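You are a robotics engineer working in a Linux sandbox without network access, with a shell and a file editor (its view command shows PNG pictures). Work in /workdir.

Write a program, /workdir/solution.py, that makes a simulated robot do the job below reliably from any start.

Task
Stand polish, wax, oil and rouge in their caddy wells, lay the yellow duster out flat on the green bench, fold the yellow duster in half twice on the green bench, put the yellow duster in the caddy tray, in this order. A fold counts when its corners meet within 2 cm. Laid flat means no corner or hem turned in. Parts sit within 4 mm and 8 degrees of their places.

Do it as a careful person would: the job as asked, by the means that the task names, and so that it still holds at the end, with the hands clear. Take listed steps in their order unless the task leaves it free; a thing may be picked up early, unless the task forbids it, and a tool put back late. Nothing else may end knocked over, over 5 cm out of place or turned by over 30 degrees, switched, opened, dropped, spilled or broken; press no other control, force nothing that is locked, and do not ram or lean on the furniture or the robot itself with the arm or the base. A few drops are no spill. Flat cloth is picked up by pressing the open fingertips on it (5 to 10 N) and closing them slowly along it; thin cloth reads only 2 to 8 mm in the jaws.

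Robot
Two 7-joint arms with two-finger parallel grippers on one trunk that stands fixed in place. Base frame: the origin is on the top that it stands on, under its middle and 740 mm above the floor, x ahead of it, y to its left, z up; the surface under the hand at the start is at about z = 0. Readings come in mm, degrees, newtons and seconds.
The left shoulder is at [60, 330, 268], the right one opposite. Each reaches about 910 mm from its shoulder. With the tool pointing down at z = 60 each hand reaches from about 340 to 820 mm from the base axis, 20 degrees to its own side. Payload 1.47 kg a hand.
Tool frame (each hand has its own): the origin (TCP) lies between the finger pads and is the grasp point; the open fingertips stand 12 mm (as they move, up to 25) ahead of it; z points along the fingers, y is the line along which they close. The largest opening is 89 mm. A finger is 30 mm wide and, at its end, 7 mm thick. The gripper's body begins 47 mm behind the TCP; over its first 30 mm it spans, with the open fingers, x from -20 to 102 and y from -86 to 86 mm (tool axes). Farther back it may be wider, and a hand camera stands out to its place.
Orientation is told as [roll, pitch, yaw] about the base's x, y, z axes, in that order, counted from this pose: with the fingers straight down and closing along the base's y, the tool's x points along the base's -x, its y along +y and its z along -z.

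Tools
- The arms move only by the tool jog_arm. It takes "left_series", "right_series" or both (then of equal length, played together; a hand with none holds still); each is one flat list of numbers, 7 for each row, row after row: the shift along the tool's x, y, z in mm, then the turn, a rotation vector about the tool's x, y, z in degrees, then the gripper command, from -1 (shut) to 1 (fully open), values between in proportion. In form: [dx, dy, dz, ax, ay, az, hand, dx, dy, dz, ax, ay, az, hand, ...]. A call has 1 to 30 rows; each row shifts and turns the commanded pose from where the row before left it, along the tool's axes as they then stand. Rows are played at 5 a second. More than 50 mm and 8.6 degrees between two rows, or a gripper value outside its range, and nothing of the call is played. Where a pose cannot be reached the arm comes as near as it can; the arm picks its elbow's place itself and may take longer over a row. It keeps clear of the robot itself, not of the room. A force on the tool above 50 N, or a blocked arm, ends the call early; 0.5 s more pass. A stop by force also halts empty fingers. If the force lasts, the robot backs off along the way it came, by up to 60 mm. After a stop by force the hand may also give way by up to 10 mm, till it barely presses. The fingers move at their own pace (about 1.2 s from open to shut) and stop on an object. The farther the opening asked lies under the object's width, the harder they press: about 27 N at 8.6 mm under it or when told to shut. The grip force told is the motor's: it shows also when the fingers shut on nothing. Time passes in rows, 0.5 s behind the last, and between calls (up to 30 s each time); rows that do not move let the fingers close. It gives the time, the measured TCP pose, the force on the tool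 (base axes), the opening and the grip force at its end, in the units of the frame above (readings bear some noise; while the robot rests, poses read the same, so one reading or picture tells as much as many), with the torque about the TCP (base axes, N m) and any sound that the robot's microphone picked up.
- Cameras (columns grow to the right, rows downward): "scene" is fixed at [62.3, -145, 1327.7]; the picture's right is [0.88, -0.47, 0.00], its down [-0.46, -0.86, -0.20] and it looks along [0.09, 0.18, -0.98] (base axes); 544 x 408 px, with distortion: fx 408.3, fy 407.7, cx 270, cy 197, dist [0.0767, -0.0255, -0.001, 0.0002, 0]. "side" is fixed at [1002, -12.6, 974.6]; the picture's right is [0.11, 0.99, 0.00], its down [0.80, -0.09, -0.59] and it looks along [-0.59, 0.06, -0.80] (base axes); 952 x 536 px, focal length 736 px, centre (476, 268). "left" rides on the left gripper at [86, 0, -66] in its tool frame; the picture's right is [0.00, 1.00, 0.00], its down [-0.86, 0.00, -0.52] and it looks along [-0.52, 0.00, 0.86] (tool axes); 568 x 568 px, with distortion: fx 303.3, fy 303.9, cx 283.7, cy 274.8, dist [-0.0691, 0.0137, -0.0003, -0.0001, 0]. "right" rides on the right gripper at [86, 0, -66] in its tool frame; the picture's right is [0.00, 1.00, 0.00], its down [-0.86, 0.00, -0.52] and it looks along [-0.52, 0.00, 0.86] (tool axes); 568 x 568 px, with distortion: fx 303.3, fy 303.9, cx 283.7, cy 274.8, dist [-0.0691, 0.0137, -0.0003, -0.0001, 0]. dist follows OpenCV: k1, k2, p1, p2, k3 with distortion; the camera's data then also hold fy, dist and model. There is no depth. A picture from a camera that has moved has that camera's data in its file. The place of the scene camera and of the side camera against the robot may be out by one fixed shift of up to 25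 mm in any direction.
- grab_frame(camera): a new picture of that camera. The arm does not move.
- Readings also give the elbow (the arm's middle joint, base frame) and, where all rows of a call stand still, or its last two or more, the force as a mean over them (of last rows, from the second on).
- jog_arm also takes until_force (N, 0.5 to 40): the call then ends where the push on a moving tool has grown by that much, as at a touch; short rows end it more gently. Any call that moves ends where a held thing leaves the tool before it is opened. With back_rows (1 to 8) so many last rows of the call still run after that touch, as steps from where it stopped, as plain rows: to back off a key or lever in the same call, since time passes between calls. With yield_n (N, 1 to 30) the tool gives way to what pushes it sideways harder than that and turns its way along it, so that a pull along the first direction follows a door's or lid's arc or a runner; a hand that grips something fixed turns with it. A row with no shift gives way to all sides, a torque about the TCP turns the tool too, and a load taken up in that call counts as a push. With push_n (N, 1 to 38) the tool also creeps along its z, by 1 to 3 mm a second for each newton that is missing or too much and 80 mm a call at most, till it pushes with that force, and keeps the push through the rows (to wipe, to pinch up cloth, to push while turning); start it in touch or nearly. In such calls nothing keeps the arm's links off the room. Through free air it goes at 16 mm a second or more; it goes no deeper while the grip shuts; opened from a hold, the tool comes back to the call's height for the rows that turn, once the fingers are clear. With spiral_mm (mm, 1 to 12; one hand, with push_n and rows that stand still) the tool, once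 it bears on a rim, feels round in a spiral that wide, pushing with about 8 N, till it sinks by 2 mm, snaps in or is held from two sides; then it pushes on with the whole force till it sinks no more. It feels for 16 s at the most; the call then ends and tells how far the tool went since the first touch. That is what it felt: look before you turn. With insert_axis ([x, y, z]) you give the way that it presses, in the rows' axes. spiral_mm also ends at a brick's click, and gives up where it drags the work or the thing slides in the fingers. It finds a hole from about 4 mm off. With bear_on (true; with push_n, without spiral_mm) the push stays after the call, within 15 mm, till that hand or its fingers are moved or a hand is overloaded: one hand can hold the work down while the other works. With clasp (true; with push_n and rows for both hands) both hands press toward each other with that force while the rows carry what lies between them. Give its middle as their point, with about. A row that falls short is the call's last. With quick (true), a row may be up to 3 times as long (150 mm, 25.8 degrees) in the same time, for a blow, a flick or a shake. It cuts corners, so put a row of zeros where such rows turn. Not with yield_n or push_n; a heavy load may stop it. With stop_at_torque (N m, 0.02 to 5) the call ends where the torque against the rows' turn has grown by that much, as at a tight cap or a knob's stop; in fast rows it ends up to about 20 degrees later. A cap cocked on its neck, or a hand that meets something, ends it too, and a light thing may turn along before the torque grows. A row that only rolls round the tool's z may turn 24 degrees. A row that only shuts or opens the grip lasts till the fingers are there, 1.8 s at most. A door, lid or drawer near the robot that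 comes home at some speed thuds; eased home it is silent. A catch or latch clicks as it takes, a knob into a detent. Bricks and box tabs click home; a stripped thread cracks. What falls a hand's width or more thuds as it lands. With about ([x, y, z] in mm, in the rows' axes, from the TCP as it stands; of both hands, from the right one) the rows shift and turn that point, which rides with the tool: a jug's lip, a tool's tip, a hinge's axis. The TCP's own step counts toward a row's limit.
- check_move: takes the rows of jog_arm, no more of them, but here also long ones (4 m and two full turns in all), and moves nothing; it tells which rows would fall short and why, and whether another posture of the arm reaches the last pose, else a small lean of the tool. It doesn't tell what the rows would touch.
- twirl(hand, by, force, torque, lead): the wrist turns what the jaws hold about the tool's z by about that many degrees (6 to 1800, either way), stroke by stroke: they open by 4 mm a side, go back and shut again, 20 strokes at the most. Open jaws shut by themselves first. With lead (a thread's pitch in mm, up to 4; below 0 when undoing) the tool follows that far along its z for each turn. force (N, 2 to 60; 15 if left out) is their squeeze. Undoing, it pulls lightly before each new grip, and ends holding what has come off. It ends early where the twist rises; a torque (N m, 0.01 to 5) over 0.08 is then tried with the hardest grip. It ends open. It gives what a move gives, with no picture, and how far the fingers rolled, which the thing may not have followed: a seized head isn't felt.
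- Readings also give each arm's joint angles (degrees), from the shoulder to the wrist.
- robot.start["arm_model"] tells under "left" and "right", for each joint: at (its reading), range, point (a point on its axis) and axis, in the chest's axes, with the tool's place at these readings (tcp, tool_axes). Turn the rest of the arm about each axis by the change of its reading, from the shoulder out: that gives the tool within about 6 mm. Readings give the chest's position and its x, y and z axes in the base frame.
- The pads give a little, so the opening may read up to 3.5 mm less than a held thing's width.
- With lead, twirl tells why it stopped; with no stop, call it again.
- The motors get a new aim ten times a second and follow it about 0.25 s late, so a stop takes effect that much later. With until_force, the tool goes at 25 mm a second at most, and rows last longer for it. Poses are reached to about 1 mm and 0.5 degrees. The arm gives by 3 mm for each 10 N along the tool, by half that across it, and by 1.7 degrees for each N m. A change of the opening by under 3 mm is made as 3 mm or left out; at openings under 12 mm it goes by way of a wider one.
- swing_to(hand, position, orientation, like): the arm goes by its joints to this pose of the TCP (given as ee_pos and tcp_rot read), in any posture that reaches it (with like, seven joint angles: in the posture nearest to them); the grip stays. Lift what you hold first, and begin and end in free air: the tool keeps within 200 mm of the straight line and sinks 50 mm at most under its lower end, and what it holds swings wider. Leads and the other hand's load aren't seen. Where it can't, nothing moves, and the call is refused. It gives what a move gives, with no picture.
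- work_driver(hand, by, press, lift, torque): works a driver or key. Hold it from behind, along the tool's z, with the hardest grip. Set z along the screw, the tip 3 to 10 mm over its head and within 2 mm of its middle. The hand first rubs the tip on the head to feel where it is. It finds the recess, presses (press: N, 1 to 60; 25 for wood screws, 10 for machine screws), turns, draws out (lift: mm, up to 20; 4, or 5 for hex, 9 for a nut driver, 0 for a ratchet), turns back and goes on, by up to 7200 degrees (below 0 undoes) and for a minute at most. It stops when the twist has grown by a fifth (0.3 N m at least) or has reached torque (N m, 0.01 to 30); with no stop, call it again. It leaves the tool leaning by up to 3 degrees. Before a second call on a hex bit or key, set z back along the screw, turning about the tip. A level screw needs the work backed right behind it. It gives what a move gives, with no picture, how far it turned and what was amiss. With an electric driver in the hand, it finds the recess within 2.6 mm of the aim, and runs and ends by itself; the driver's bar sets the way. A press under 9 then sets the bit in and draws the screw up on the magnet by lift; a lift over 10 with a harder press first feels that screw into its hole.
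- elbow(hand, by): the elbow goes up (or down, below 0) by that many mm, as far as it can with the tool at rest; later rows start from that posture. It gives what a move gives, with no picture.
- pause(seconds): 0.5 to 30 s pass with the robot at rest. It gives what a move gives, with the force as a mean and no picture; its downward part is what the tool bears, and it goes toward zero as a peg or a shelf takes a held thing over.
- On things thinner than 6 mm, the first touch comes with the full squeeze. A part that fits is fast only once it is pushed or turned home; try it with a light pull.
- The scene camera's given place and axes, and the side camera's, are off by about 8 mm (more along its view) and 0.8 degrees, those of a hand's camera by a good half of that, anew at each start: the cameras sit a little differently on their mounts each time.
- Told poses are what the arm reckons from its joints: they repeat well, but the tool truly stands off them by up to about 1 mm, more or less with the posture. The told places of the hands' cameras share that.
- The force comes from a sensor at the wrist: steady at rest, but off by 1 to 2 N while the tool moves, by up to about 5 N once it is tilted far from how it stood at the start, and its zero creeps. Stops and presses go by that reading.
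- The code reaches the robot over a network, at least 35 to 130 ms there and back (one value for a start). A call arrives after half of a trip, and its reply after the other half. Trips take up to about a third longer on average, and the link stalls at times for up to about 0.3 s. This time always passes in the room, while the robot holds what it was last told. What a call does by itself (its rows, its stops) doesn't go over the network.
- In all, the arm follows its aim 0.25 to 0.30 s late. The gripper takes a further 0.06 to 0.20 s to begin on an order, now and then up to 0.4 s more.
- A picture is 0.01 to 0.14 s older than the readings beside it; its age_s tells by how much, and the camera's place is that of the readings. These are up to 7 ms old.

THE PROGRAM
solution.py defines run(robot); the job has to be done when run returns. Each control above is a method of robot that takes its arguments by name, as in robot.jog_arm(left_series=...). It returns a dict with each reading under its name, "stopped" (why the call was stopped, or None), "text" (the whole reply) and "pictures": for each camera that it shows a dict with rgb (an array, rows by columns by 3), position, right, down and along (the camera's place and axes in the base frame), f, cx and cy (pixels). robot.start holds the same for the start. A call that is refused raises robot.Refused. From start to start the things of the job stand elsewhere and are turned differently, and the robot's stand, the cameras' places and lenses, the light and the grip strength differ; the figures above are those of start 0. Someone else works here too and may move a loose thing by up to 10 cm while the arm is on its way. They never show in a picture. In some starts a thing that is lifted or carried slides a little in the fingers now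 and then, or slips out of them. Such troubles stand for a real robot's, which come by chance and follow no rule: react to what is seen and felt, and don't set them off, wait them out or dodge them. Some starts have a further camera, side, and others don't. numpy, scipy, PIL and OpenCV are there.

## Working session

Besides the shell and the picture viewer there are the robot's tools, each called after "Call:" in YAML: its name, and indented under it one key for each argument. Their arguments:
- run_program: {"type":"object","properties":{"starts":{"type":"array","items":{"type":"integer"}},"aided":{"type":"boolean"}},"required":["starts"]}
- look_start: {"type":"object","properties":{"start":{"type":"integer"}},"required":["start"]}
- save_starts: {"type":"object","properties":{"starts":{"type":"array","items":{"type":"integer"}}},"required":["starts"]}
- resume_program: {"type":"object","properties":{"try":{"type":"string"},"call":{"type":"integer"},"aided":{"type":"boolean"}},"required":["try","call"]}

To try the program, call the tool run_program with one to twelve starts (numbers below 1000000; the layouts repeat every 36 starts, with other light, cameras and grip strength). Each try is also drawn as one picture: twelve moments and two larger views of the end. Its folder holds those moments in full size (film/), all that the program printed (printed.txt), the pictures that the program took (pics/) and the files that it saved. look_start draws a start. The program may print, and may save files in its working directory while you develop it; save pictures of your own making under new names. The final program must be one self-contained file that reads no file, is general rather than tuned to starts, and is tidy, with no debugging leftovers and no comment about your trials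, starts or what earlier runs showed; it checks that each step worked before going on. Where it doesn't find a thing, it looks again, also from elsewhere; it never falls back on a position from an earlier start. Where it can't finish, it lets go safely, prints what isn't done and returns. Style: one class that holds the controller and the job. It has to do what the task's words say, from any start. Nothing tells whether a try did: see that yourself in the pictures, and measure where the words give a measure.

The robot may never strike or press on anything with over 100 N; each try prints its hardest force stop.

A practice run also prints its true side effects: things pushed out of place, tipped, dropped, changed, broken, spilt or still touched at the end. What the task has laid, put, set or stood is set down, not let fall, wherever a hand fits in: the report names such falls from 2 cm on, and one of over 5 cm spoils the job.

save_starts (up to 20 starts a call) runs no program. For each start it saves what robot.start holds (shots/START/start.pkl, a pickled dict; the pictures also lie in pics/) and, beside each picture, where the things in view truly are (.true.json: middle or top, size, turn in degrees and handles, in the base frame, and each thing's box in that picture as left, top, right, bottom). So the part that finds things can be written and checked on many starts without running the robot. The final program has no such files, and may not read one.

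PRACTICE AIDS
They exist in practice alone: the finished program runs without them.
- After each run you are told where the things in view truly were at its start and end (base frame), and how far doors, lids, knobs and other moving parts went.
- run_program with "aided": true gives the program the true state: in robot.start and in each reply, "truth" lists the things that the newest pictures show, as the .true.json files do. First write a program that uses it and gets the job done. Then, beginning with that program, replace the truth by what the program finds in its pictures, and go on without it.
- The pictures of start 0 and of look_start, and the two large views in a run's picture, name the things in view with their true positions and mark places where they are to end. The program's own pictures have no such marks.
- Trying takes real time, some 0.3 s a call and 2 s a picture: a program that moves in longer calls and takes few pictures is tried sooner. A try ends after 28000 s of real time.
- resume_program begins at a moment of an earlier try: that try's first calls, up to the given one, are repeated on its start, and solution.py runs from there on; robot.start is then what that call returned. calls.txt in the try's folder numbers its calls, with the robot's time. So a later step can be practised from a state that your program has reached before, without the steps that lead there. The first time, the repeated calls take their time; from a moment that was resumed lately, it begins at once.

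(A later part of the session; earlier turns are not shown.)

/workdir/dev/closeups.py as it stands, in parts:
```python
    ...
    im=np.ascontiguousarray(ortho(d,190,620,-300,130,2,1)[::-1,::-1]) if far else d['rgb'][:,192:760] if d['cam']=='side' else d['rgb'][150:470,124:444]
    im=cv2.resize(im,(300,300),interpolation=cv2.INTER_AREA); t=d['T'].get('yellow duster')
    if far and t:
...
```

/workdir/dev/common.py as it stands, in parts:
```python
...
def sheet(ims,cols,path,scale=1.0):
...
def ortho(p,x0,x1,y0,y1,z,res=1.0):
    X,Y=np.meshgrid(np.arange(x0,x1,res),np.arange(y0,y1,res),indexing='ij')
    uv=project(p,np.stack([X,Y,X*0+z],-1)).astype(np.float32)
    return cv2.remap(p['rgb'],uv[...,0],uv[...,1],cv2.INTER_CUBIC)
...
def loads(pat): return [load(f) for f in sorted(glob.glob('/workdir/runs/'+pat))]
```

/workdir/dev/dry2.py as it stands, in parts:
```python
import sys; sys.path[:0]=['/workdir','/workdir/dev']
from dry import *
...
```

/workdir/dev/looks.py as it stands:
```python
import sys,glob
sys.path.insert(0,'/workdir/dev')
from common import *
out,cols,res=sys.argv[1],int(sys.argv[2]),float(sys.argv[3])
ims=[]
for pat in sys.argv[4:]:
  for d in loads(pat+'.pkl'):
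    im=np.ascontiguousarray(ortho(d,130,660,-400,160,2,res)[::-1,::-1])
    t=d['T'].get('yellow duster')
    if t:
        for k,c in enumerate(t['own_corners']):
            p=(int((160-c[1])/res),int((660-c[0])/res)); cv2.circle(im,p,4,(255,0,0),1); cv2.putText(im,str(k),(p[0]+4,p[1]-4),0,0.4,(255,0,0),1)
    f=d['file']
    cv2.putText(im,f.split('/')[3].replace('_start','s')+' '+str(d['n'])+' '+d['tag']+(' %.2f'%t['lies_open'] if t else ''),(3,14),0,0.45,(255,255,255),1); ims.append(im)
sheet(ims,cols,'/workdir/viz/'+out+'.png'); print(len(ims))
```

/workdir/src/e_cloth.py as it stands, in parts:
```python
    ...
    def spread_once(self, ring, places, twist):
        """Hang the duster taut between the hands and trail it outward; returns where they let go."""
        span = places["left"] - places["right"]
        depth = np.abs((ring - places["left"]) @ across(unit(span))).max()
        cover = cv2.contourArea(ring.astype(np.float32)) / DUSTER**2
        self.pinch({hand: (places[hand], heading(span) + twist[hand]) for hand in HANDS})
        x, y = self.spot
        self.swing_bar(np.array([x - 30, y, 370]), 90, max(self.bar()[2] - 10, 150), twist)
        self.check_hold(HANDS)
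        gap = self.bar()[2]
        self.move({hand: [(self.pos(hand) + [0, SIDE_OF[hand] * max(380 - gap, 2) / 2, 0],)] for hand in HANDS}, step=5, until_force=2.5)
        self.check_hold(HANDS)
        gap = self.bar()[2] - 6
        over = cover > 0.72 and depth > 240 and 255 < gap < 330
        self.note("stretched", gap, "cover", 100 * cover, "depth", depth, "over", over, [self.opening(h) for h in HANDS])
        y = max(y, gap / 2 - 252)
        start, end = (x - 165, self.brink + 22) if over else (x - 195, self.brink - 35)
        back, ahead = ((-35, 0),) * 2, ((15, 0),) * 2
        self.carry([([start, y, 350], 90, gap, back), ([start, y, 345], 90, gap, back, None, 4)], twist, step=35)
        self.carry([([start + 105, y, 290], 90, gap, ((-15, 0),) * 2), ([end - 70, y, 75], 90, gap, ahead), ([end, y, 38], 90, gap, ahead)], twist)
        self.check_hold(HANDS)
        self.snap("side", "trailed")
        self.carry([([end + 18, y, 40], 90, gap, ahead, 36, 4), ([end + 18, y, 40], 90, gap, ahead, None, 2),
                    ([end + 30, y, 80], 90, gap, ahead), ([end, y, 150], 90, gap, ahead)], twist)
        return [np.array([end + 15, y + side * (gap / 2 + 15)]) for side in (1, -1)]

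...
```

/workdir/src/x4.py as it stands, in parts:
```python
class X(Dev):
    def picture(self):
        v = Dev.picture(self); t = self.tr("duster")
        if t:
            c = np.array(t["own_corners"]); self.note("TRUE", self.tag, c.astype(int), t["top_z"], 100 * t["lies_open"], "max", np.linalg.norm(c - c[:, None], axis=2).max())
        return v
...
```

```bash
cd /workdir; for s in 0 2 10 15 17 18 21 23 25 27 31 32; do echo "== $s"; grep -E "TRUE (look|hauled|fold|stow)|HITCH|FAILED|stretched|draw out|haul |FOLD2|STOW|ELBOW" runs/016_start$s/log.txt | sed -E 's/\[\[[^a-z]*\]\] //; s/ [0-9]+r\]/]/; s/ max/ m/; s/TRUE //; s/stretched/str/' | cut -c1-90 | paste -sd'|' ; done
```

```text
== 0
[9 16s] look 62.0 22.0 m 188.5|[10 18s] draw out right [262.4, -182.8]|[16 36s] HITCH a hand does not hold the duster|[19 42s] look 51.0 23.0 m 165.0|[26 60s] str 204.4 cover 23.6 depth 151.2 over False [5.6, 6.5]|[32 73s] look 44.0 44.0 m 274.0|[39 95s] str 196.2 cover 46.5 depth 239.7 over False [2.4, 2.4]|[45 108s] look 31.0 73.0 m 420.6|[53 132s] str 277.0 cover 75.7 depth 302.8 over True [2.4, 3.2]|[59 146s] look 23.0 65.0 m 419.0|[59 146s] haul {'left': [385.7, 34.8], 'right': [402.3, -182.0]} [-107.7, -6.4]|[66 160s] hauled 24.0 86.0 m 452.1|[71 177s] HITCH a hand does not hold the duster|[75 184s] look 31.0 81.0 m 437.7|[82 202s] str 328.0 cover 84.3 depth 265.1 over True [2.4, 2.0]|[88 216s] look 11.0 63.0 m 427.4|[89 217s] haul {'left': [453.4, 49.1], 'right': [399.0, -212.0]} [-121.0, 1.4]|[93 228s] HITCH stopped in row 13 (right hand): the arm was blocked; the commanded pose is|[96 234s] ELBOW right [-118.2, -212.0, 475.1] [315.8, -163.1, 159.8]|[98 238s] look 8.0 93.0 m 467.5|[98 238s] haul {'left': [336.6, 55.2], 'right': [317.0, -198.0]} [-39.0, -8.6]|[105 250s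] hauled 10.0 100.0 m 469.9|[115 278s] fold1 11.0 52.0 m 337.1|[115 278s] FOLD2 {'width': 46.0, 'push': 28.0}|[127 305s] fold2 32.0 29.0 m 87.6|[129 308s] STOW {'width': 50.0, 'inset': 10.0, 'draw': 0.5}|[142 337s] stowed 61.0 24.0 m 105.7
== 2
[10 21s] look 76.0 21.0 m 178.7|[11 23s] draw out right [339.1, -127.3]|[22 58s] look 59.0 32.0 m 233.4|[29 83s] str 268.2 cover 32.2 depth 178.7 over False [2.8, 2.4]|[35 98s] look 32.0 76.0 m 415.8|[42 122s] HITCH a hand does not hold the duster|[47 135s] look 66.0 19.0 m 160.4|[47 135s] draw out right [429.8, -229.9]|[53 148s] HITCH a hand does not hold the duster|[56 153s] look 68.0 20.0 m 171.1|[56 153s] draw out right [475.7, -206.1]|[67 183s] look 47.0 30.0 m 328.8|[72 195s] HITCH a hand does not hold the duster|[76 203s] look 46.0 30.0 m 338.4|[81 220s] HITCH a hand does not hold the duster|[85 229s] look 46.0 32.0 m 345.8|[92 253s] str 325.6 cover 31.9 depth 90.1 over False [4.0, 3.2]|[96 263s] FAILED the duster would not lie flat
== 10
[9 17s] look 63.0 21.0 m 209.0|[17 36s] str 199.6 cover 21.6 depth 147.0 over False [3.2, 3.5]|[23 50s] look 33.0 43.0 m 340.7|[23 50s] haul {'left': [446.4, 11.9], 'right': [440.3, -161.0]} [-130.0, -5.4]|[30 64s] hauled 27.0 65.0 m 399.7|[37 81s] str 298.4 cover 66.4 depth 212.6 over False [2.4, 2.4]|[43 95s] look 25.0 80.0 m 411.3|[50 115s] str 333.7 cover 82.7 depth 258.7 over False [2.4, 11.2]|[56 129s] look 21.0 82.0 m 465.6|[63 146s] str 292.5 cover 85.3 depth 307.9 over True [2.4, 2.9]|[69 160s] look 17.0 75.0 m 409.8|[69 160s] haul {'left': [383.0, 50.0], 'right': [378.0, -183.0]} [-100.0, -13.5]|[76 174s] hauled 17.0 97.0 m 449.1|[83 190s] str 314.1 cover 101.1 depth 308.1 over True [2.9, 2.4]|[89 203s] look 10.0 72.0 m 427.7|[89 203s] haul {'left': [390.6, 38.0], 'right': [399.0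, -216.0]} [-112.6, 9.0]|[96 218s] hauled 14.0 100.0 m 476.3|[106 244s] fold1 16.0 52.0 m 341.0|[107 245s] FOLD2 {'width': 60.0, 'push': 20.0}|[119 272s] fold2 21.0 27.0 m 26.0|[119 272s] STOW {'width': 50.0, 'inset': 10.0, 'draw': 1.0}|[132 302s] stowed 50.0 25.0 m 78.0
== 15
[9 16s] look 61.0 21.0 m 179.2|[17 40s] str 222.2 cover 21.2 depth 144.6 over False [6.7, 4.1]|[23 54s] look 31.0 60.0 m 348.6|[23 54s] haul {'left': [398.0, 2.0], 'right': [384.8, -171.8]} [-106.8, 4.9]|[30 68s] hauled 31.0 74.0 m 408.0|[37 95s] str 317.2 cover 76.4 depth 229.2 over False [2.2, 2.2]|[43 108s] look 29.0 76.0 m 428.2|[50 130s] str 330.9 cover 79.9 depth 251.0 over False [3.7, 10.4]|[56 143s] look 48.0 75.0 m 390.5|[56 143s] haul {'left': [381.7, 41.7], 'right': [326.7, -105.6]} [-48.7, -48.1]|[63 157s] hauled 25.0 79.0 m 441.2|[70 178s] str 281.8 cover 82.0 depth 305.4 over True [2.2, 2.2]|[76 192s] look 31.0 62.0 m 382.9|[76 192s] haul {'left': [390.0, 31.0], 'right': [387.0, -186.0]} [-109.0, -2.5]|[83 206s] hauled 20.0 87.0 m 440.0|[88 218s] HITCH a hand does not hold the duster|[90 222s] ELBOW right [-110.0, -237.0, 494.1] [301.3, -178.3, 159.9]|[92 225s] look 25.0 85.0 m 432.4|[99 246s] str 278.8 cover 88.8 depth 308.9 over True [2.2, 6.7]|[105 260s] look 19.0 73.0 m 387.7|[105 260s] haul {'left': [365.0, 33.0], 'right': [360.0, -190.0]} [-82.0, -1.5]|[112 274s] hauled 12.0 91.0 m 433.9|[117 291s] HITCH a hand does not hold the duster|[119 295s] ELBOW right [-102.0, -253.1, 506.0] [311.7, -222.9, 160.0]|[121 298s] look 26.0 88.0 m 429.7|[128 320s] str 273.0 cover 91.9 depth 310.0 over True [2.2, 6.3]|[132 330s] FAILED the duster would not lie flat
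== 17
[9 16s] look 62.0 21.0 m 212.2|[10 18s] draw out right [275.9, -117.3]|[21 53s] look 49.0 29.0 m 184.1|[28 76s] str 279.6 cover 29.1 depth 122.7 over False [5.3, 3.7]|[34 89s] look 35.0 40.0 m 320.0|[34 89s] haul {'left': [505.3, 28.0], 'right': [484.7, -176.2]} [-130.0, -5.9]|[41 103s] hauled 34.0 40.0 m 319.0|[48 126s] str 373.3 cover 40.8 depth 96.9 over False [4.0, 2.5]|[54 139s] look 27.0 50.0 m 417.4|[61 161s] str 282.1 cover 49.1 depth 273.4 over False [2.5, 1.9]|[67 175s] look 32.0 67.0 m 385.5|[67 175s] haul {'left': [345.8, -13.4], 'right': [403.8, -182.4]} [-67.8, 17.9]|[74 189s] hauled 28.0 69.0 m 372.5|[81 209s] str 313.0 cover 70.5 depth 247.1 over False [2.5, 2.5]|[87 222s] look 17.0 82.0 m 429.4|[88 224s] haul {'left': [336.0, -18.4], 'right': [353.0, -219.7]} [-58.0, 39.1]|[95 237s] hauled 18.0 82.0 m 426.7|[100 254s] HITCH a hand does not hold the duster|[102 258s] ELBOW right [-107.9, -213.0, 483.9] [311.4, -227.0, 160.2]|[104 261s] look 21.0 78.0 m 422.4|[109 273s] HITCH a hand does not hold the duster|[111 277s] ELBOW right [-103.9, -225.1, 492.8] [311.9, -225.3, 159.6]|[113 280s] look 17.0 77.0 m 418.6|[120 300s] str 311.3 cover 79.4 depth 250.2 over True [3.7, 5.6]|[124 311s] FAILED the duster would not lie flat
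== 18
[8 15s] look 59.0 22.0 m 231.0|[9 16s] draw out right [239.3, 32.1]|[20 49s] look 38.0 41.0 m 401.9|[27 67s] str 240.6 cover 43.6 depth 133.4 over False [2.4, 2.8]|[33 81s] look 51.0 53.0 m 361.4|[33 81s] haul {'left': [430.9, 5.1], 'right': [485.7, -168.8]} [-130.0, 1.9]|[40 96s] hauled 34.0 69.0 m 334.6|[47 118s] str 287.9 cover 72.6 depth 280.8 over True [2.4, 2.4]|[53 133s] look 12.0 75.0 m 430.9|[53 133s] haul {'left': [379.0, 36.0], 'right': [388.0, -221.0]} [-101.0, 12.5]|[60 147s] hauled 13.0 100.0 m 474.7|[65 160s] HITCH a hand does not hold the duster|[69 167s] look 13.0 98.0 m 466.7|[79 196s] fold1 15.0 53.0 m 338.0|[79 196s] FOLD2 {'width': 60.0, 'push': 20.0}|[91 229s] fold2 20.0 27.0 m 35.0|[91 229s] STOW {'width': 60.0, 'inset': 10.0, 'draw': 1.0}|[104 258s] stowed 43.0 25.0 m 27.7
== 21
[9 18s] look 64.0 22.0 m 214.7|[17 44s] str 249.4 cover 22.5 depth 136.2 over False [2.9, 2.9]|[23 57s] look 50.0 42.0 m 314.8|[30 80s] str 307.3 cover 43.4 depth 276.1 over False [2.3, 3.6]|[36 94s] look 33.0 60.0 m 358.1|[36 94s] haul {'left': [437.5, 26.0], 'right': [437.8, -216.9]} [-130.0, 15.5]|[43 108s] hauled 33.0 83.0 m 421.4|[44 112s] HITCH the left hand fell short|[45 118s] FAILED the left hand fell short
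== 23
[9 16s] look 64.0 21.0 m 209.3|[10 18s] draw out right [343.4, -98.5]|[21 54s] look 40.0 36.0 m 210.5|[28 77s] str 215.7 cover 36.3 depth 157.3 over False [5.1, 7.2]|[34 90s] look 39.0 44.0 m 316.1|[34 90s] haul {'left': [471.0, 30.2], 'right': [413.0, -113.1]} [-130.0, -38.5]|[41 105s] hauled 31.0 45.0 m 318.0|[48 127s] str 238.8 cover 44.8 depth 185.5 over False [3.3, 2.4]|[54 141s] look 33.0 39.0 m 287.7|[54 141s] haul {'left': [462.0, 9.8], 'right': [481.3, -170.3]} [-130.0, 0.3]|[61 155s] hauled 32.0 40.0 m 286.3|[68 177s] str 239.3 cover 40.1 depth 135.0 over False [2.1, 3.3]|[74 190s] look 36.0 82.0 m 411.2|[81 226s] str 299.9 cover 83.9 depth 258.9 over True [2.4, 2.4]|[87 239s] look 10.0 72.0 m 421.7|[88 243s] haul {'left': [391.0, 50.0], 'right': [391.0, -207.0]} [-113.0, -1.5]|[95 257s] hauled 8.0 100.0 m 473.1|[105 286s] fold1 10.0 53.0 m 337.1|[106 288s] FOLD2 {'width': 60.0, 'push': 28.0}|[113 330s] FAILED stopped in row 3 (left hand): the held thing left the tool; the commande
== 25
[10 27s] look 64.0 21.0 m 181.0|[10 27s] draw out right [513.0, -121.3]|[21 62s] look 49.0 36.0 m 355.2|[28 84s] str 218.0 cover 35.7 depth 136.9 over False [3.5, 5.9]|[34 97s] look 34.0 50.0 m 339.2|[34 97s] haul {'left': [472.3, 4.6], 'right': [406.4, -163.9]} [-128.4, -0.3]|[41 113s] hauled 36.0 74.0 m 384.3|[48 130s] str 302.7 cover 76.1 depth 261.4 over True [2.8, 2.4]|[54 144s] look 8.0 76.0 m 438.4|[54 144s] haul {'left': [396.7, 51.0], 'right': [373.0, -205.8]} [-95.0, -2.6]|[61 158s] hauled 17.0 100.0 m 471.0|[68 202s] str 373.0 cover 103.1 depth 307.4 over False [35.7, 2.4]|[74 216s] look 36.0 37.0 m 263.4|[81 242s] str 196.2 cover 36.7 depth 256.6 over False [3.5, 7.7]|[87 255s] look 34.0 41.0 m 267.3|[87 255s] haul {'left': [433.5, -4.0], 'right': [390.6, -152.0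]} [-112.6, -2.0]|[94 270s] hauled 31.0 41.0 m 266.0|[99 292s] HITCH a hand does not hold the duster|[103 300s] look 40.0 41.0 m 257.7|[110 323s] str 227.9 cover 40.6 depth 249.5 over False [2.8, 2.4]|[116 338s] look 30.0 56.0 m 306.4|[123 354s] str 194.9 cover 58.0 depth 274.4 over False [3.5, 2.4]|[127 365s] FAILED the duster would not lie flat
== 27
[10 21s] look 61.0 20.0 m 185.9|[10 21s] draw out right [405.0, -113.0]|[21 53s] look 35.0 32.0 m 215.1|[28 72s] str 246.8 cover 32.3 depth 139.4 over False [3.2, 3.2]|[34 86s] look 36.0 37.0 m 268.3|[34 86s] haul {'left': [519.0, 14.7], 'right': [431.9, -198.9]} [-130.0, 12.1]|[41 102s] hauled 37.0 38.0 m 261.5|[46 119s] HITCH a hand does not hold the duster|[50 127s] look 33.0 37.0 m 281.5|[57 160s] str 372.2 cover 36.4 depth 137.0 over False [3.6, 2.4]|[63 174s] look 28.0 40.0 m 364.5|[64 175s] draw out right [418.3, -18.4]|[75 207s] look 46.0 57.0 m 362.7|[82 230s] str 284.7 cover 59.2 depth 205.0 over False [2.0, 2.0]|[88 244s] look 31.0 51.0 m 324.1|[88 244s] haul {'left': [476.7, 47.6], 'right': [453.0, -190.5]} [-130.0, -8.5]|[95 258s] hauled 34.0 54.0 m 360.4|[102 276s] str 324.1 cover 55.3 depth 235.7 over False [2.7, 2.7]|[108 290s] look 32.0 58.0 m 407.3|[108 290s] haul {'left': [525.8, 81.0], 'right': [470.1, -212.4]} [-130.0, -14.3]|[115 305s] hauled 25.0 62.0 m 419.8|[122 327s] str 271.8 cover 63.9 depth 293.3 over False [2.7, 2.4]|[126 338s] FAILED the duster would not lie flat
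== 31
[10 21s] look 57.0 22.0 m 202.2|[11 23s] draw out right [435.3, -54.4]|[22 58s] look 31.0 43.0 m 296.1|[29 80s] str 308.0 cover 44.0 depth 176.0 over False [1.9, 2.4]|[35 94s] look 23.0 81.0 m 433.4|[42 119s] str 306.9 cover 84.1 depth 295.3 over True [2.4, 2.4]|[48 133s] look 15.0 70.0 m 412.8|[49 134s] haul {'left': [389.0, 48.0], 'right': [393.0, -207.0]} [-111.0, -0.5]|[56 148s] hauled 12.0 99.0 m 465.5|[63 175s] str 293.4 cover 103.7 depth 310.2 over True [2.4, 2.4]|[69 188s] look 5.0 72.0 m 422.1|[69 188s] haul {'left': [389.0, 56.0], 'right': [390.0, -201.0]} [-111.0, -7.5]|[73 199s] HITCH stopped in row 12 (right hand): the arm was blocked; the commanded pose is|[76 204s] ELBOW right [-115.0, -221.0, 482.0] [315.3, -169.9, 160.1]|[78 207s] look 8.0 100.0 m 469.9|[88 238s] fold1 19.0 52.0 m 340.1|[89 239s] FOLD2 {'width': 60.0, 'push': 28.0}|[96 280s] FAILED stopped in row 3 (right hand): the held thing left the tool; the commande
== 32
[9 17s] look 66.0 21.0 m 173.3|[10 19s] draw out right [311.2, -143.5]|[21 53s] look 47.0 31.0 m 236.5|[28 76s] str 302.6 cover 30.7 depth 108.6 over False [5.2, 2.3]|[34 90s] look 32.0 49.0 m 376.4|[34 90s] haul {'left': [451.6, 75.3], 'right': [552.4, -204.7]} [-130.0, -15.3]|[41 105s] hauled 37.0 55.0 m 378.3|[48 130s] str 287.2 cover 56.6 depth 221.2 over False [3.6, 3.6]|[54 144s] look 33.0 56.0 m 350.7|[54 144s] haul {'left': [408.3, 30.5], 'right': [505.4, -192.2]} [-130.0, 0.9]|[61 159s] hauled 35.0 70.0 m 374.2|[68 180s] str 255.1 cover 71.4 depth 248.9 over False [2.3, 2.3]|[74 193s] look 34.0 74.0 m 388.9|[74 193s] haul {'left': [364.0, 49.0], 'right': [362.0, -181.0]} [-84.0, -14.0]|[81 205s] hauled 34.0 77.0 m 389.3|[88 223s] str 372.9 cover 77.9 depth 207.6 over False [3.6, 2.1]|[94 237s] look 33.0 48.0 m 383.2|[102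 267s] str 211.9 cover 49.3 depth 266.6 over False [2.3, 2.3]|[108 281s] look 30.0 74.0 m 401.8|[115 303s] str 288.2 cover 76.2 depth 252.9 over True [6.7, 2.1]|[121 317s] look 14.0 74.0 m 401.7|[121 317s] haul {'left': [411.3, 46.5], 'right': [374.7, -214.0]} [-96.7, 3.8]|[128 332s] hauled 16.0 98.0 m 470.2|[135 353s] str 265.6 cover 100.6 depth 306.4 over True [2.3, 2.3]|[139 364s] FAILED the duster would not lie flat
```

```bash
cd /workdir; python3 dev/looks.py a 8 2.4 '016_start0/p*_left_[lh]*' '016_start2/p*_left_[lh]*' '016_start15/p*_left_[lh]*' '016_start17/p*_left_[lh]*'
```

```text
41
```

View /workdir/viz/a.png

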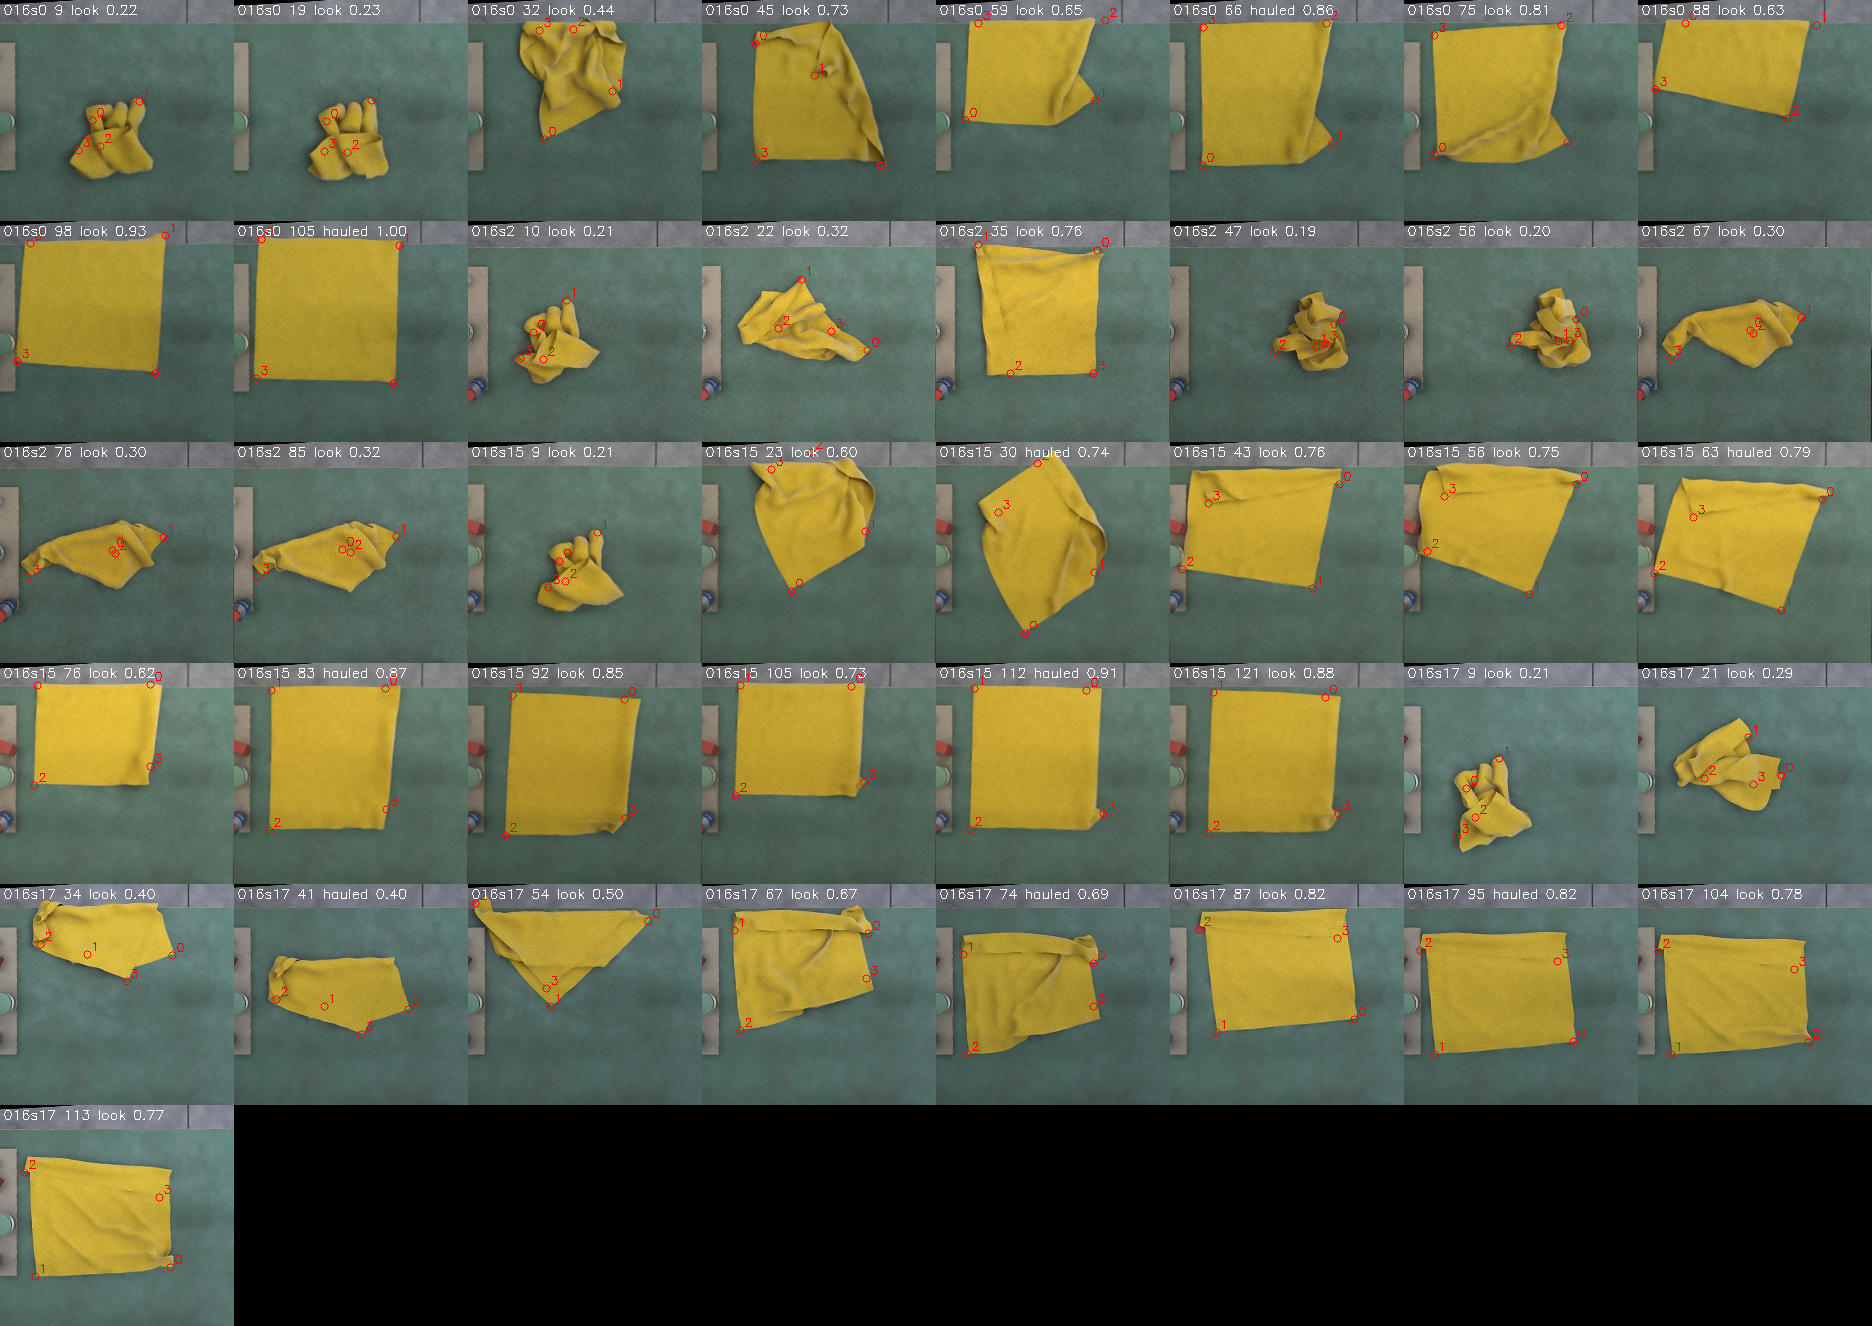

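```bash
cd /workdir; echo FLAT; for s in 0 10 18 23 25 31 32; do grep -A1 -E "TRUE (hauled|look).* (9[5-9]|100)\.0 max" runs/016_start$s/log.txt | grep -v '^--' | sed -E 's/flat\? \[\[[^a-z]*\]\] /flat /; s/TRUE //' | cut -c1-130 | paste - - | sed "s/^/$s /"; done; echo MISS; for s in 0 2 15 17 18 25 27; do grep -B2 -E "HITCH a hand" runs/016_start$s/log.txt | grep -E "pinched|pair" | cut -c1-200 | sed "s/^/$s /"; done
```

```text
FLAT
0 [105 250s 758r] hauled [[615, 94, -3], [602, -237, 9], [270, -222, 4], [282, 107, 1]] 10.0 100.0 max 469.9	[105 250s 758r] flat [336.9, 337.2, 332.9, 334.9] blunt 4.3 wavy 4.6 cover 103.2
10 [76 174s 595r] hauled [[590, -222, 1], [602, 77, 1], [266, 89, 2], [291, -211, 1]] 17.0 97.0 max 449.1	[76 174s 595r] flat [324.9, 331.5, 313.2, 336.7] blunt 16.1 wavy 12.4 cover 101.1
10 [96 218s 716r] hauled [[269, -256, 2], [253, 76, 2], [592, 94, 1], [595, -235, 14]] 14.0 100.0 max 476.3	[96 218s 716r] flat [338.1, 333.3, 334.7, 339.6] blunt 4.5 wavy 4.5 cover 105.0
18 [60 147s 462r] hauled [[590, 91, 1], [595, -234, 13], [266, -256, 1], [259, 76, 9]] 13.0 100.0 max 474.7	[60 147s 462r] flat [339.3, 338.9, 338.9, 339.3] blunt 7.3 wavy 5.8 cover 105.4
18 [69 167s 511r] look [[585, 75, 1], [570, -252, 13], [257, -257, 1], [253, 70, 9]] 13.0 98.0 max 466.7	[69 167s 511r] flat [333.4, 320.2, 339.9, 340.4] blunt 6.9 wavy 6.0 cover 103.3
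23 [95 257s 939r] hauled [[256, -245, 1], [258, 86, 1], [591, 89, 4], [591, -243, 1]] 8.0 100.0 max 473.1	[95 257s 939r] flat [332.1, 338.4, 333.9, 334.5] blunt 4.2 wavy 4.8 cover 103.4
25 [61 158s 482r] hauled [[286, 109, 1], [612, 70, 17], [586, -254, 6], [255, -219, 1]] 17.0 100.0 max 471.0	[61 158s 482r] flat [329.0, 337.7, 330.6, 336.1] blunt 4.5 wavy 12.8 cover 103.1
31 [56 148s 462r] hauled [[264, -238, 1], [259, 77, 1], [594, 90, 1], [597, -243, 1]] 12.0 99.0 max 465.5	[56 148s 462r] flat [325.1, 335.9, 338.5, 339.7] blunt 8.8 wavy 6.5 cover 103.7
31 [78 207s 646r] look [[617, -218, -5], [589, 110, 8], [257, 84, 2], [288, -247, 2]] 8.0 100.0 max 469.9	[78 207s 646r] flat [338.4, 326.6, 334.2, 335.5] blunt 5.0 wavy 6.7 cover 103.4
32 [128 332s 1154r] hauled [[236, -191, 1], [565, -264, 1], [635, 57, -18], [345, 84, 1]] 16.0 98.0 max 470.2	[128 332s 1154r] flat [313.4, 336.6, 329.5, 308.8] blunt 12.7 wavy 15.5 cover 100.6
MISS
0 [15 35s 88r] pinched [['right', [265.0, -182.0, 29.5], [0.1, 1.7, 8.0], 0.0]]
0 [66 160s 538r] pair 2.4 {'left': [292.3, 71.0], 'right': [330.1, -203.5]} {'left': 180, 'right': 0}
0 [70 176s 581r] pinched [['left', [294.5, 70.2, 26.3], [-0.7, -0.5, 7.4], 2.7], ['right', [331.2, -202.6, 26.1], [-1.0, -0.5, 7.9], 0.0]]
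2 [35 98s 317r] pair 1.6 {'left': [315.9, 29.1], 'right': [318.8, -201.9]} {'left': 180, 'right': 0}
2 [39 117s 376r] pinched [['left', [317.7, 27.9, 27.2], [0.7, 0.0, 6.8], 7.2], ['right', [320.6, -202.4, 26.1], [-3.1, -0.9, 15.8], 2.4]]
2 [52 147s 487r] pinched [['right', [431.0, -228.9, 30.7], [-0.5, 0.8, 7.2], 0.0]]
2 [67 183s 616r] pair 1.5 {'left': [366.7, 78.6], 'right': [423.0, -204.0]} {'left': 180, 'right': 0}
2 [71 194s 651r] pinched [['left', [369.4, 77.0, 27.6], [0.8, 0.8, 7.6], 9.2], ['right', [425.2, -203.3, 26.2], [-0.5, -1.0, 7.7], 0.0]]
2 [76 203s 676r] pair 0.4 {'left': [374.8, 73.9], 'right': [338.0, -111.1]} {'left': 180, 'right': 0}
2 [80 219s 740r] pinched [['left', [376.9, 72.4, 28.4], [1.5, -1.0, 7.5], 7.6], ['right', [339.6, -111.3, 26.8], [-0.1, 0.6, 6.4], 0.0]]
15 [83 206s 677r] pair 1.6 {'left': [288.6, 59.8], 'right': [287.3, -181.7]} {'left': 180, 'right': 0}
15 [87 217s 706r] pinched [['left', [290.2, 59.5, 36.4], [0.4, 1.6, 7.2], 0.0], ['right', [289.8, -181.5, 28.0], [0.5, -0.6, 6.0], 5.9]]
15 [112 274s 910r] pair 2.6 {'left': [292.7, 65.6], 'right': [309.2, -223.4]} {'left': 180, 'right': 0}
15 [116 289s 960r] pinched [['left', [294.0, 65.8, 32.4], [-0.1, 1.8, 7.6], 0.0], ['right', [312.0, -222.8, 27.4], [0.4, 0.2, 8.0], 7.0]]
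17 [95 237s 804r] pair 3.5 {'left': [285.1, 73.1], 'right': [311.3, -227.0]} {'left': 180, 'right': 0}
17 [99 253s 846r] pinched [['left', [285.3, 72.7, 36.7], [0.0, 1.4, 8.5], 0.0], ['right', [312.9, -227.6, 26.7], [0.6, 0.1, 2.1], 2.5]]
17 [104 261s 864r] pair 2.4 {'left': [284.3, 67.0], 'right': [309.7, -225.4]} {'left': 180, 'right': 0}
17 [108 272s 897r] pinched [['left', [284.9, 67.3, 36.2], [-1.1, 0.9, 8.0], 0.0], ['right', [310.6, -224.5, 29.2], [-0.7, 0.2, 8.5], 5.9]]
18 [60 147s 462r] pair 3.2 {'left': [285.0, 63.7], 'right': [295.5, -241.1]} {'left': 180, 'right': 0}
18 [64 159s 492r] pinched [['left', [285.3, 63.5, 36.6], [-0.3, 1.4, 8.4], 0.0], ['right', [297.1, -240.3, 26.5], [0.3, 0.5, 2.2], 2.4]]
25 [94 270s 884r] pair 1.2 {'left': [478.8, 8.5], 'right': [257.8, -114.4]} {'left': 180, 'right': 180}
25 [98 291s 961r] pinched [['left', [480.8, 8.0, 27.7], [-0.1, 1.7, 8.0], 8.0], ['right', [259.1, -113.6, 26.7], [0.3, 0.0, 5.4], 0.0]]
27 [41 102s 343r] pair 1.8 {'left': [443.3, 57.2], 'right': [434.3, -221.1]} {'left': 180, 'right': 0}
27 [45 118s 408r] pinched [['left', [446.3, 55.9, 28.3], [0.9, 0.3, 8.2], 4.1], ['right', [437.1, -220.3, 27.5], [0.5, 1.4, 7.6], 7.7]]
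```

```bash
cd /workdir; grep -E "^(90|91|92|93|94|95) " runs/016_start0/moves.txt | cut -c1-480; echo; grep -E "^(43|44|45) " runs/016_start21/moves.txt | cut -c1-480; echo;  grep -E "^(10[89]|11[0-3]) " runs/016_start23/moves.txt | cut -c1-420; for s in 0 10 18 23 31; do sed -n '/TRUE fold1/,$p' runs/016_start$s/log.txt | grep -v ELBOW | cut -c1-170| sed "s/^/$s /"; done
```

```text
90 221.2 jog_arm None ([453.4, 49.1, 46.9], [37.6, 19.0, -2.1, 125.6, 1.5, 35.2, 112.5], [176.2, 243.1, 528.1], 13.6, [-0.1, 0.0, 0.1]) ([398.2, -211.7, 47.0], [-69.9, -29.9, 94.2, 148.3, 49.5, 41.0, 85.1], [58.0, -172.0, 520.1], 13.6, [-0.6, -0.1, 0.0])
91 222.9 jog_arm None ([453.9, 48.8, 29.7], [37.5, 21.4, -2.0, 125.7, 1.7, 32.7, 112.4], [185.1, 237.0, 522.0], 13.6, [-0.2, -0.1, 0.3]) ([398.9, -213.0, 29.8], [-76.0, -29.8, 101.2, 148.0, 52.3, 38.2, 83.0], [73.1, -167.9, 517.0], 13.6, [-0.5, 0.0, 0.2])
92 224.1 jog_arm None ([454.3, 48.5, 27.0], [37.5, 21.9, -2.0, 125.6, 1.8, 32.3, 112.4], [185.9, 234.7, 520.0], 13.9, [-1.2, 0.7, 4.1]) ([399.8, -212.5, 26.7], [-77.2, -29.9, 102.6, 147.8, 53.0, 37.8, 82.5], [76.1, -167.0, 516.1], 13.6, [-2.0, -0.4, 6.5])
93 227.8 jog_arm stopped in row 13 (right hand): the arm was blocked; the commanded pose is now the measured one ([335.0, 49.0, 27.0], [45.4, 8.9, 0.2, 145.7, 0.0, 24.7, 123.7], [128.0, 260.0, 549.0], 13.6, [0.4, 0.1, 1.3]) ([313.8, -163.4, 44.1], [-33.4, -32.1, 78.0, 162.1, 62.5, 36.1, 87.8], [-33.9, -206.9, 522.0], 13.6, [0.1, 0.3, 0.1])
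94 229.2 jog_arm None ([334.6, 49.8, 44.8], [45.3, 5.8, 0.3, 145.7, 0.1, 27.9, 123.7], [116.9, 271.9, 553.9], 13.6, [-0.2, -0.3, 0.3]) ([314.1, -164.1, 44.3], [-33.4, -32.1, 77.9, 162.2, 62.3, 36.1, 87.8], [-34.1, -206.0, 521.9], 13.6, [0.1, 0.4, 0.1])
95 230.8 jog_arm None ([334.7, 49.7, 44.6], [45.3, 5.8, 0.3, 145.6, 0.1, 27.9, 123.7], [116.9, 271.9, 553.9], 13.6, [0.0, -0.4, 0.3]) ([314.6, -163.5, 45.7], [-33.2, -32.4, 77.6, 162.0, 62.0, 36.6, 88.1], [-34.9, -205.9, 521.0], 13.6, [-0.1, 0.3, 0.2])

44 112.0 jog_arm None ([510.8, 72.9, 60.5], [29.6, 22.5, 0.4, 117.4, -2.0, 39.6, 53.1], [199.8, 250.0, 519.0], 50.1, [-5.6, -5.4, 21.2]) ([230.6, -30.7, 44.7], [2.8, -2.4, 58.3, 154.3, 4.3, 27.4, 35.6], [73.2, -285.1, 562.0], 43.9, [0.0, 0.0, -0.2])
45 117.8 jog_arm None ([509.2, 81.1, 146.9], [28.2, 13.3, 0.9, 114.3, -0.5, 52.3, 50.8], [163.9, 273.1, 541.0], 54.3, [-0.2, -0.4, -0.2]) ([239.9, -24.2, 159.6], [11.7, -24.3, 46.4, 145.3, 21.4, 54.1, 20.7], [-34.2, -309.8, 549.8], 54.0, [0.1, 0.1, -0.2])

108 293.5 jog_arm None ([425.1, 32.2, 30.2], [37.8, 19.5, 1.4, 128.7, -0.8, 31.6, 128.5], [175.9, 239.1, 527.0], 60.0, [0.6, 0.2, 0.1]) ([422.3, -110.5, 29.6], [2.9, 14.7, 27.0, 138.7, -14.1, 28.6, 132.7], [178.0, -300.0, 539.9], 60.0, [-0.1, -0.6, -0.1])
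109 295.4 jog_arm None ([427.7, 30.0, 22.1], [37.5, 21.1, 1.6, 128.2, -0.3, 30.1, 128.0], [180.9, 234.9, 523.1], 61.5, [-1.4, 2.3, 17.1]) ([426.7, -108.5, 20.7], [4.2, 16.8, 25.4, 137.9, -16.3, 27.1, 134.4], [187.9, -297.8, 535.0], 62.1, [0.2, -0.8, 15.1])
110 326.6 jog_arm None ([432.8, 27.4, -18.4], [37.0, 27.8, 1.8, 126.7, 0.1, 24.7, 127.2], [205.0, 218.1, 502.9], 91.2, [2.8, 1.2, 24.9]) ([429.5, -107.3, -18.0], [7.5, 23.9, 20.8, 136.2, -21.3, 22.4, 137.5], [219.9, -290.0, 516.2], 91.5, [0.6, -2.6, 32.4])
111 328.5 jog_arm None ([426.9, 29.8, 3.9], [38.4, 23.6, 0.8, 128.3, -0.5, 27.3, 128.5], [189.0, 226.0, 515.0], 63.3, [0.5, 0.5, 8.0]) ([424.2, -109.3, 7.3], [5.9, 18.7, 23.3, 138.0, -17.2, 25.4, 135.1], [197.0, -295.0, 530.0], 60.9, [-0.7, -2.1, 10.2])
113 329.7 jog_arm stopped in row 3 (left hand): the held thing left the tool; the commanded pose is now the measured one ([424.0, 31.2, 65.9], [38.9, 14.8, 0.5, 127.9, -0.4, 37.3, 128.9], [157.1, 251.0, 537.9], 6.0, [0.7, 0.1, 0.0]) ([422.9, -109.5, 68.9], [2.7, 8.2, 28.3, 137.8, -6.9, 35.1, 126.9], [146.1, -300.9, 550.9], 2.4, [0.0, -0.5, -0.1])
0 [115 278s 828r] TRUE fold1 [[585, -115, 3], [582, -123, 7], [248, -120, 6], [251, -121, 3]] 11.0 52.0 max 337.1
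0 [115 278s 828r] quad [[[245.7, -122.3], [585.0, -122.3], [588.9, 44.8], [247.1, 44.9]], 3.5, 2.7]
0 [115 278s 828r] FOLD2 {'width': 46.0, 'push': 28.0}
0 [119 290s 862r] pinched [['left', [422.7, 26.0, 26.6], [-3.9, 0.4, 27.3], 4.1], ['right', [419.9, -105.7, 27.0], [-2.5, -0.3, 27.8], 2.7]]
0 [121 291s 869r] snap lifted [[568, -115, 3], [561, -121, 9], [269, -119, 5], [268, -117, 2]] 41.0 0.4
0 [123 294s 889r] snap hung [[305, -79, 1], [296, -116, 28], [252, -119, 32], [302, -49, 1]] 194.0 0.1
0 [127 305s 924r] TRUE fold2 [[342, -91, 3], [346, -119, 2], [338, -119, 4], [318, -36, 1]] 32.0 29.0 max 87.6
0 [129 308s 927r] quad [[[347.1, -123.4], [504.4, -127.7], [507.7, 41.4], [344.5, 71.5]], 4.4, 38.7]
0 [129 308s 927r] STOW {'width': 50.0, 'inset': 10.0, 'draw': 0.5}
0 [133 317s 956r] pinched [['left', [467.4, 22.8, 27.9], [1.4, -0.5, 23.0], 7.1], ['right', [464.6, -109.5, 27.6], [0.4, -0.5, 23.4], 3.6]]
0 [135 318s 964r] snap lifted [[341, -92, 2], [351, -121, 1], [346, -122, 4], [316, -40, 1]] 45.0 0.2
0 [138 326s 999r] snap hung [[323, 322, 51], [342, 307, 47], [324, 279, 99], [308, 365, 51]] 231.0 0.1
0 [142 337s 1041r] TRUE stowed [[327, 314, 23], [359, 308, 15], [356, 274, 17], [317, 369, 42]] 61.0 24.0 max 105.7
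10 [106 244s 796r] TRUE fold1 [[244, -120, 3], [245, -123, 1], [585, -119, 1], [571, -112, 16]] 16.0 52.0 max 341.0
10 [107 245s 797r] quad [[[242.9, -123.0], [585.7, -118.1], [583.6, 48.6], [244.0, 47.4]], 4.5, 5.3]
10 [107 245s 797r] FOLD2 {'width': 60.0, 'push': 20.0}
10 [111 257s 840r] pinched [['left', [417.9, 30.4, 26.2], [-2.6, 0.1, 21.9], 4.0], ['right', [420.2, -105.6, 28.5], [2.1, 0.0, 18.4], 11.2]]
10 [113 258s 847r] snap lifted [[267, -115, 6], [268, -117, 1], [555, -111, 1], [535, -105, 17]] 46.0 0.4
10 [115 261s 868r] snap hung [[261, -113, 29], [277, -115, 20], [279, -104, 20], [304, -100, 45]] 194.0 0.1
10 [119 272s 911r] TRUE fold2 [[324, -120, 8], [319, -117, 1], [323, -105, 1], [344, -110, 1]] 21.0 27.0 max 26.0
10 [119 272s 911r] quad [[[318.6, -121.6], [494.0, -127.8], [497.7, 41.8], [324.4, 55.7]], 7.1, 6.0]
10 [119 272s 911r] STOW {'width': 50.0, 'inset': 10.0, 'draw': 1.0}
10 [123 282s 946r] pinched [['left', [446.6, 23.9, 27.7], [4.9, -0.7, 21.9], 4.8], ['right', [442.2, -109.4, 28.5], [3.8, 1.7, 23.2], 5.1]]
10 [125 283s 953r] snap lifted [[322, -115, 5], [313, -109, 1], [317, -96, 1], [336, -102, 1]] 46.0 0.2
10 [128 291s 995r] snap hung [[322, 290, 101], [292, 326, 70], [288, 333, 79], [333, 349, 77]] 236.0 0.1
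10 [132 302s 1033r] TRUE stowed [[355, 277, 15], [323, 323, 36], [323, 338, 15], [385, 349, 15]] 50.0 25.0 max 78.0
18 [79 196s 599r] TRUE fold1 [[586, -121, 1], [577, -116, 15], [248, -125, 5], [251, -122, 1]] 15.0 53.0 max 338.0
18 [79 196s 599r] quad [[[246.6, -125.5], [587.2, -124.7], [589.2, 45.6], [245.3, 44.8]], 4.6, 3.7]
18 [79 196s 599r] FOLD2 {'width': 60.0, 'push': 20.0}
18 [83 213s 669r] pinched [['left', [422.7, 27.4, 26.4], [-1.0, -0.6, 19.9], 4.0], ['right', [423.8, -109.2, 27.2], [0.2, 0.1, 20.8], 6.8]]
18 [85 215s 685r] snap lifted [[564, -121, 1], [552, -115, 15], [271, -123, 5], [273, -120, 1]] 43.0 0.5
18 [87 218s 709r] snap hung [[283, -121, 22], [299, -112, 34], [268, -125, 28], [281, -117, 24]] 192.0 0.1
18 [91 229s 761r] TRUE fold2 [[327, -122, 1], [355, -109, 1], [325, -126, 7], [324, -121, 1]] 20.0 27.0 max 35.0
18 [91 229s 761r] quad [[[321.0, -128.7], [495.8, -131.5], [495.9, 43.1], [321.5, 44.6]], 3.8, 2.5]
18 [91 229s 761r] STOW {'width': 60.0, 'inset': 10.0, 'draw': 1.0}
18 [95 239s 796r] pinched [['left', [435.3, 24.8, 27.7], [4.5, 1.0, 22.6], 9.2], ['right', [437.3, -114.8, 29.0], [4.4, 0.4, 29.4], 11.2]]
18 [97 240s 807r] snap lifted [[317, -113, 1], [342, -101, 1], [327, -124, 7], [314, -111, 1]] 46.0 0.2
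18 [100 248s 857r] snap hung [[328, 282, 101], [351, 291, 101], [305, 274, 122], [326, 286, 106]] 237.0 0.1
18 [104 258s 903r] TRUE stowed [[348, 278, 15], [363, 297, 15], [358, 271, 23], [345, 285, 16]] 43.0 25.0 max 27.7
23 [105 286s 1013r] TRUE fold1 [[254, -123, 5], [256, -122, 3], [591, -117, 1], [587, -120, 3]] 10.0 53.0 max 337.1
23 [106 288s 1015r] quad [[[252.5, -124.4], [591.0, -121.9], [596.3, 46.1], [254.0, 44.0]], 4.0, 3.1]
23 [106 288s 1015r] FOLD2 {'width': 60.0, 'push': 28.0}
23 [110 327s 1204r] pinched [['left', [432.8, 27.4, -18.4], [2.8, 1.2, 24.9], 91.2], ['right', [429.5, -107.3, -18.0], [0.6, -2.6, 32.4], 91.5]]
23 [112 328s 1218r] snap lifted [[291, -126, 5], [293, -125, 3], [557, -122, 1], [553, -123, 3]] 34.0 0.4
23 [113 330s 1225r] FAILED stopped in row 3 (left hand): the held thing left the tool; the commanded pose is now the measured one
31 [88 238s 732r] TRUE fold1 [[588, -115, 8], [583, -118, 1], [248, -118, 1], [252, -123, 4]] 19.0 52.0 max 340.1
31 [89 239s 734r] quad [[[247.5, -127.5], [591.4, -117.1], [591.8, 45.2], [246.6, 43.0]], 14.7, 11.8]
31 [89 239s 734r] FOLD2 {'width': 60.0, 'push': 28.0}
31 [93 278s 960r] pinched [['left', [424.9, 26.3, 11.4], [-2.0, 0.2, 26.9], 55.9], ['right', [424.4, -105.2, -18.2], [-5.8, -3.0, 40.8], 91.7]]
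31 [95 279s 969r] snap lifted [[560, -114, 7], [569, -105, 1], [274, -112, 1], [285, -119, 4]] 32.0 0.4
31 [96 280s 975r] FAILED stopped in row 3 (right hand): the held thing left the tool; the commanded pose is now the measured one
```

```bash
cd /workdir; python3 - <<'EOF'
import sys; sys.path[:0]=['/workdir/dev']
from common import *
ims=[]
for pat in ['016_start10/p096*','016_start10/p106*','016_start10/p119*','016_start10/p132*','016_start18/p060*','016_start18/p079*','016_start18/p091*','016_start18/p104*','016_start25/p061*','016_start31/p056*','016_start31/p078*','016_start31/p088*']:
    d=loads(pat+'.pkl')[0]; t=d['T']['yellow duster']
    st='stowed' in d['tag']
    y1=540 if st else 130
    im=np.ascontiguousarray(ortho(d,220,640,y1-420,y1,20 if st else 2,1)[::-1,::-1])
    for k,c in enumerate(t['own_corners']):
        p=(int(y1-c[1]),int(640-c[0])); cv2.circle(im,p,3,(255,0,0),1); cv2.putText(im,str(int(c[2])),(p[0]+5,p[1]-5),0,0.4,(255,0,0),1)
    cv2.putText(im,pat+d['tag'],(3,410),0,0.45,(255,255,255),1); ims.append(im)
sheet(ims,4,'/workdir/viz/a.png')
EOF
```

```text
(no output)
```

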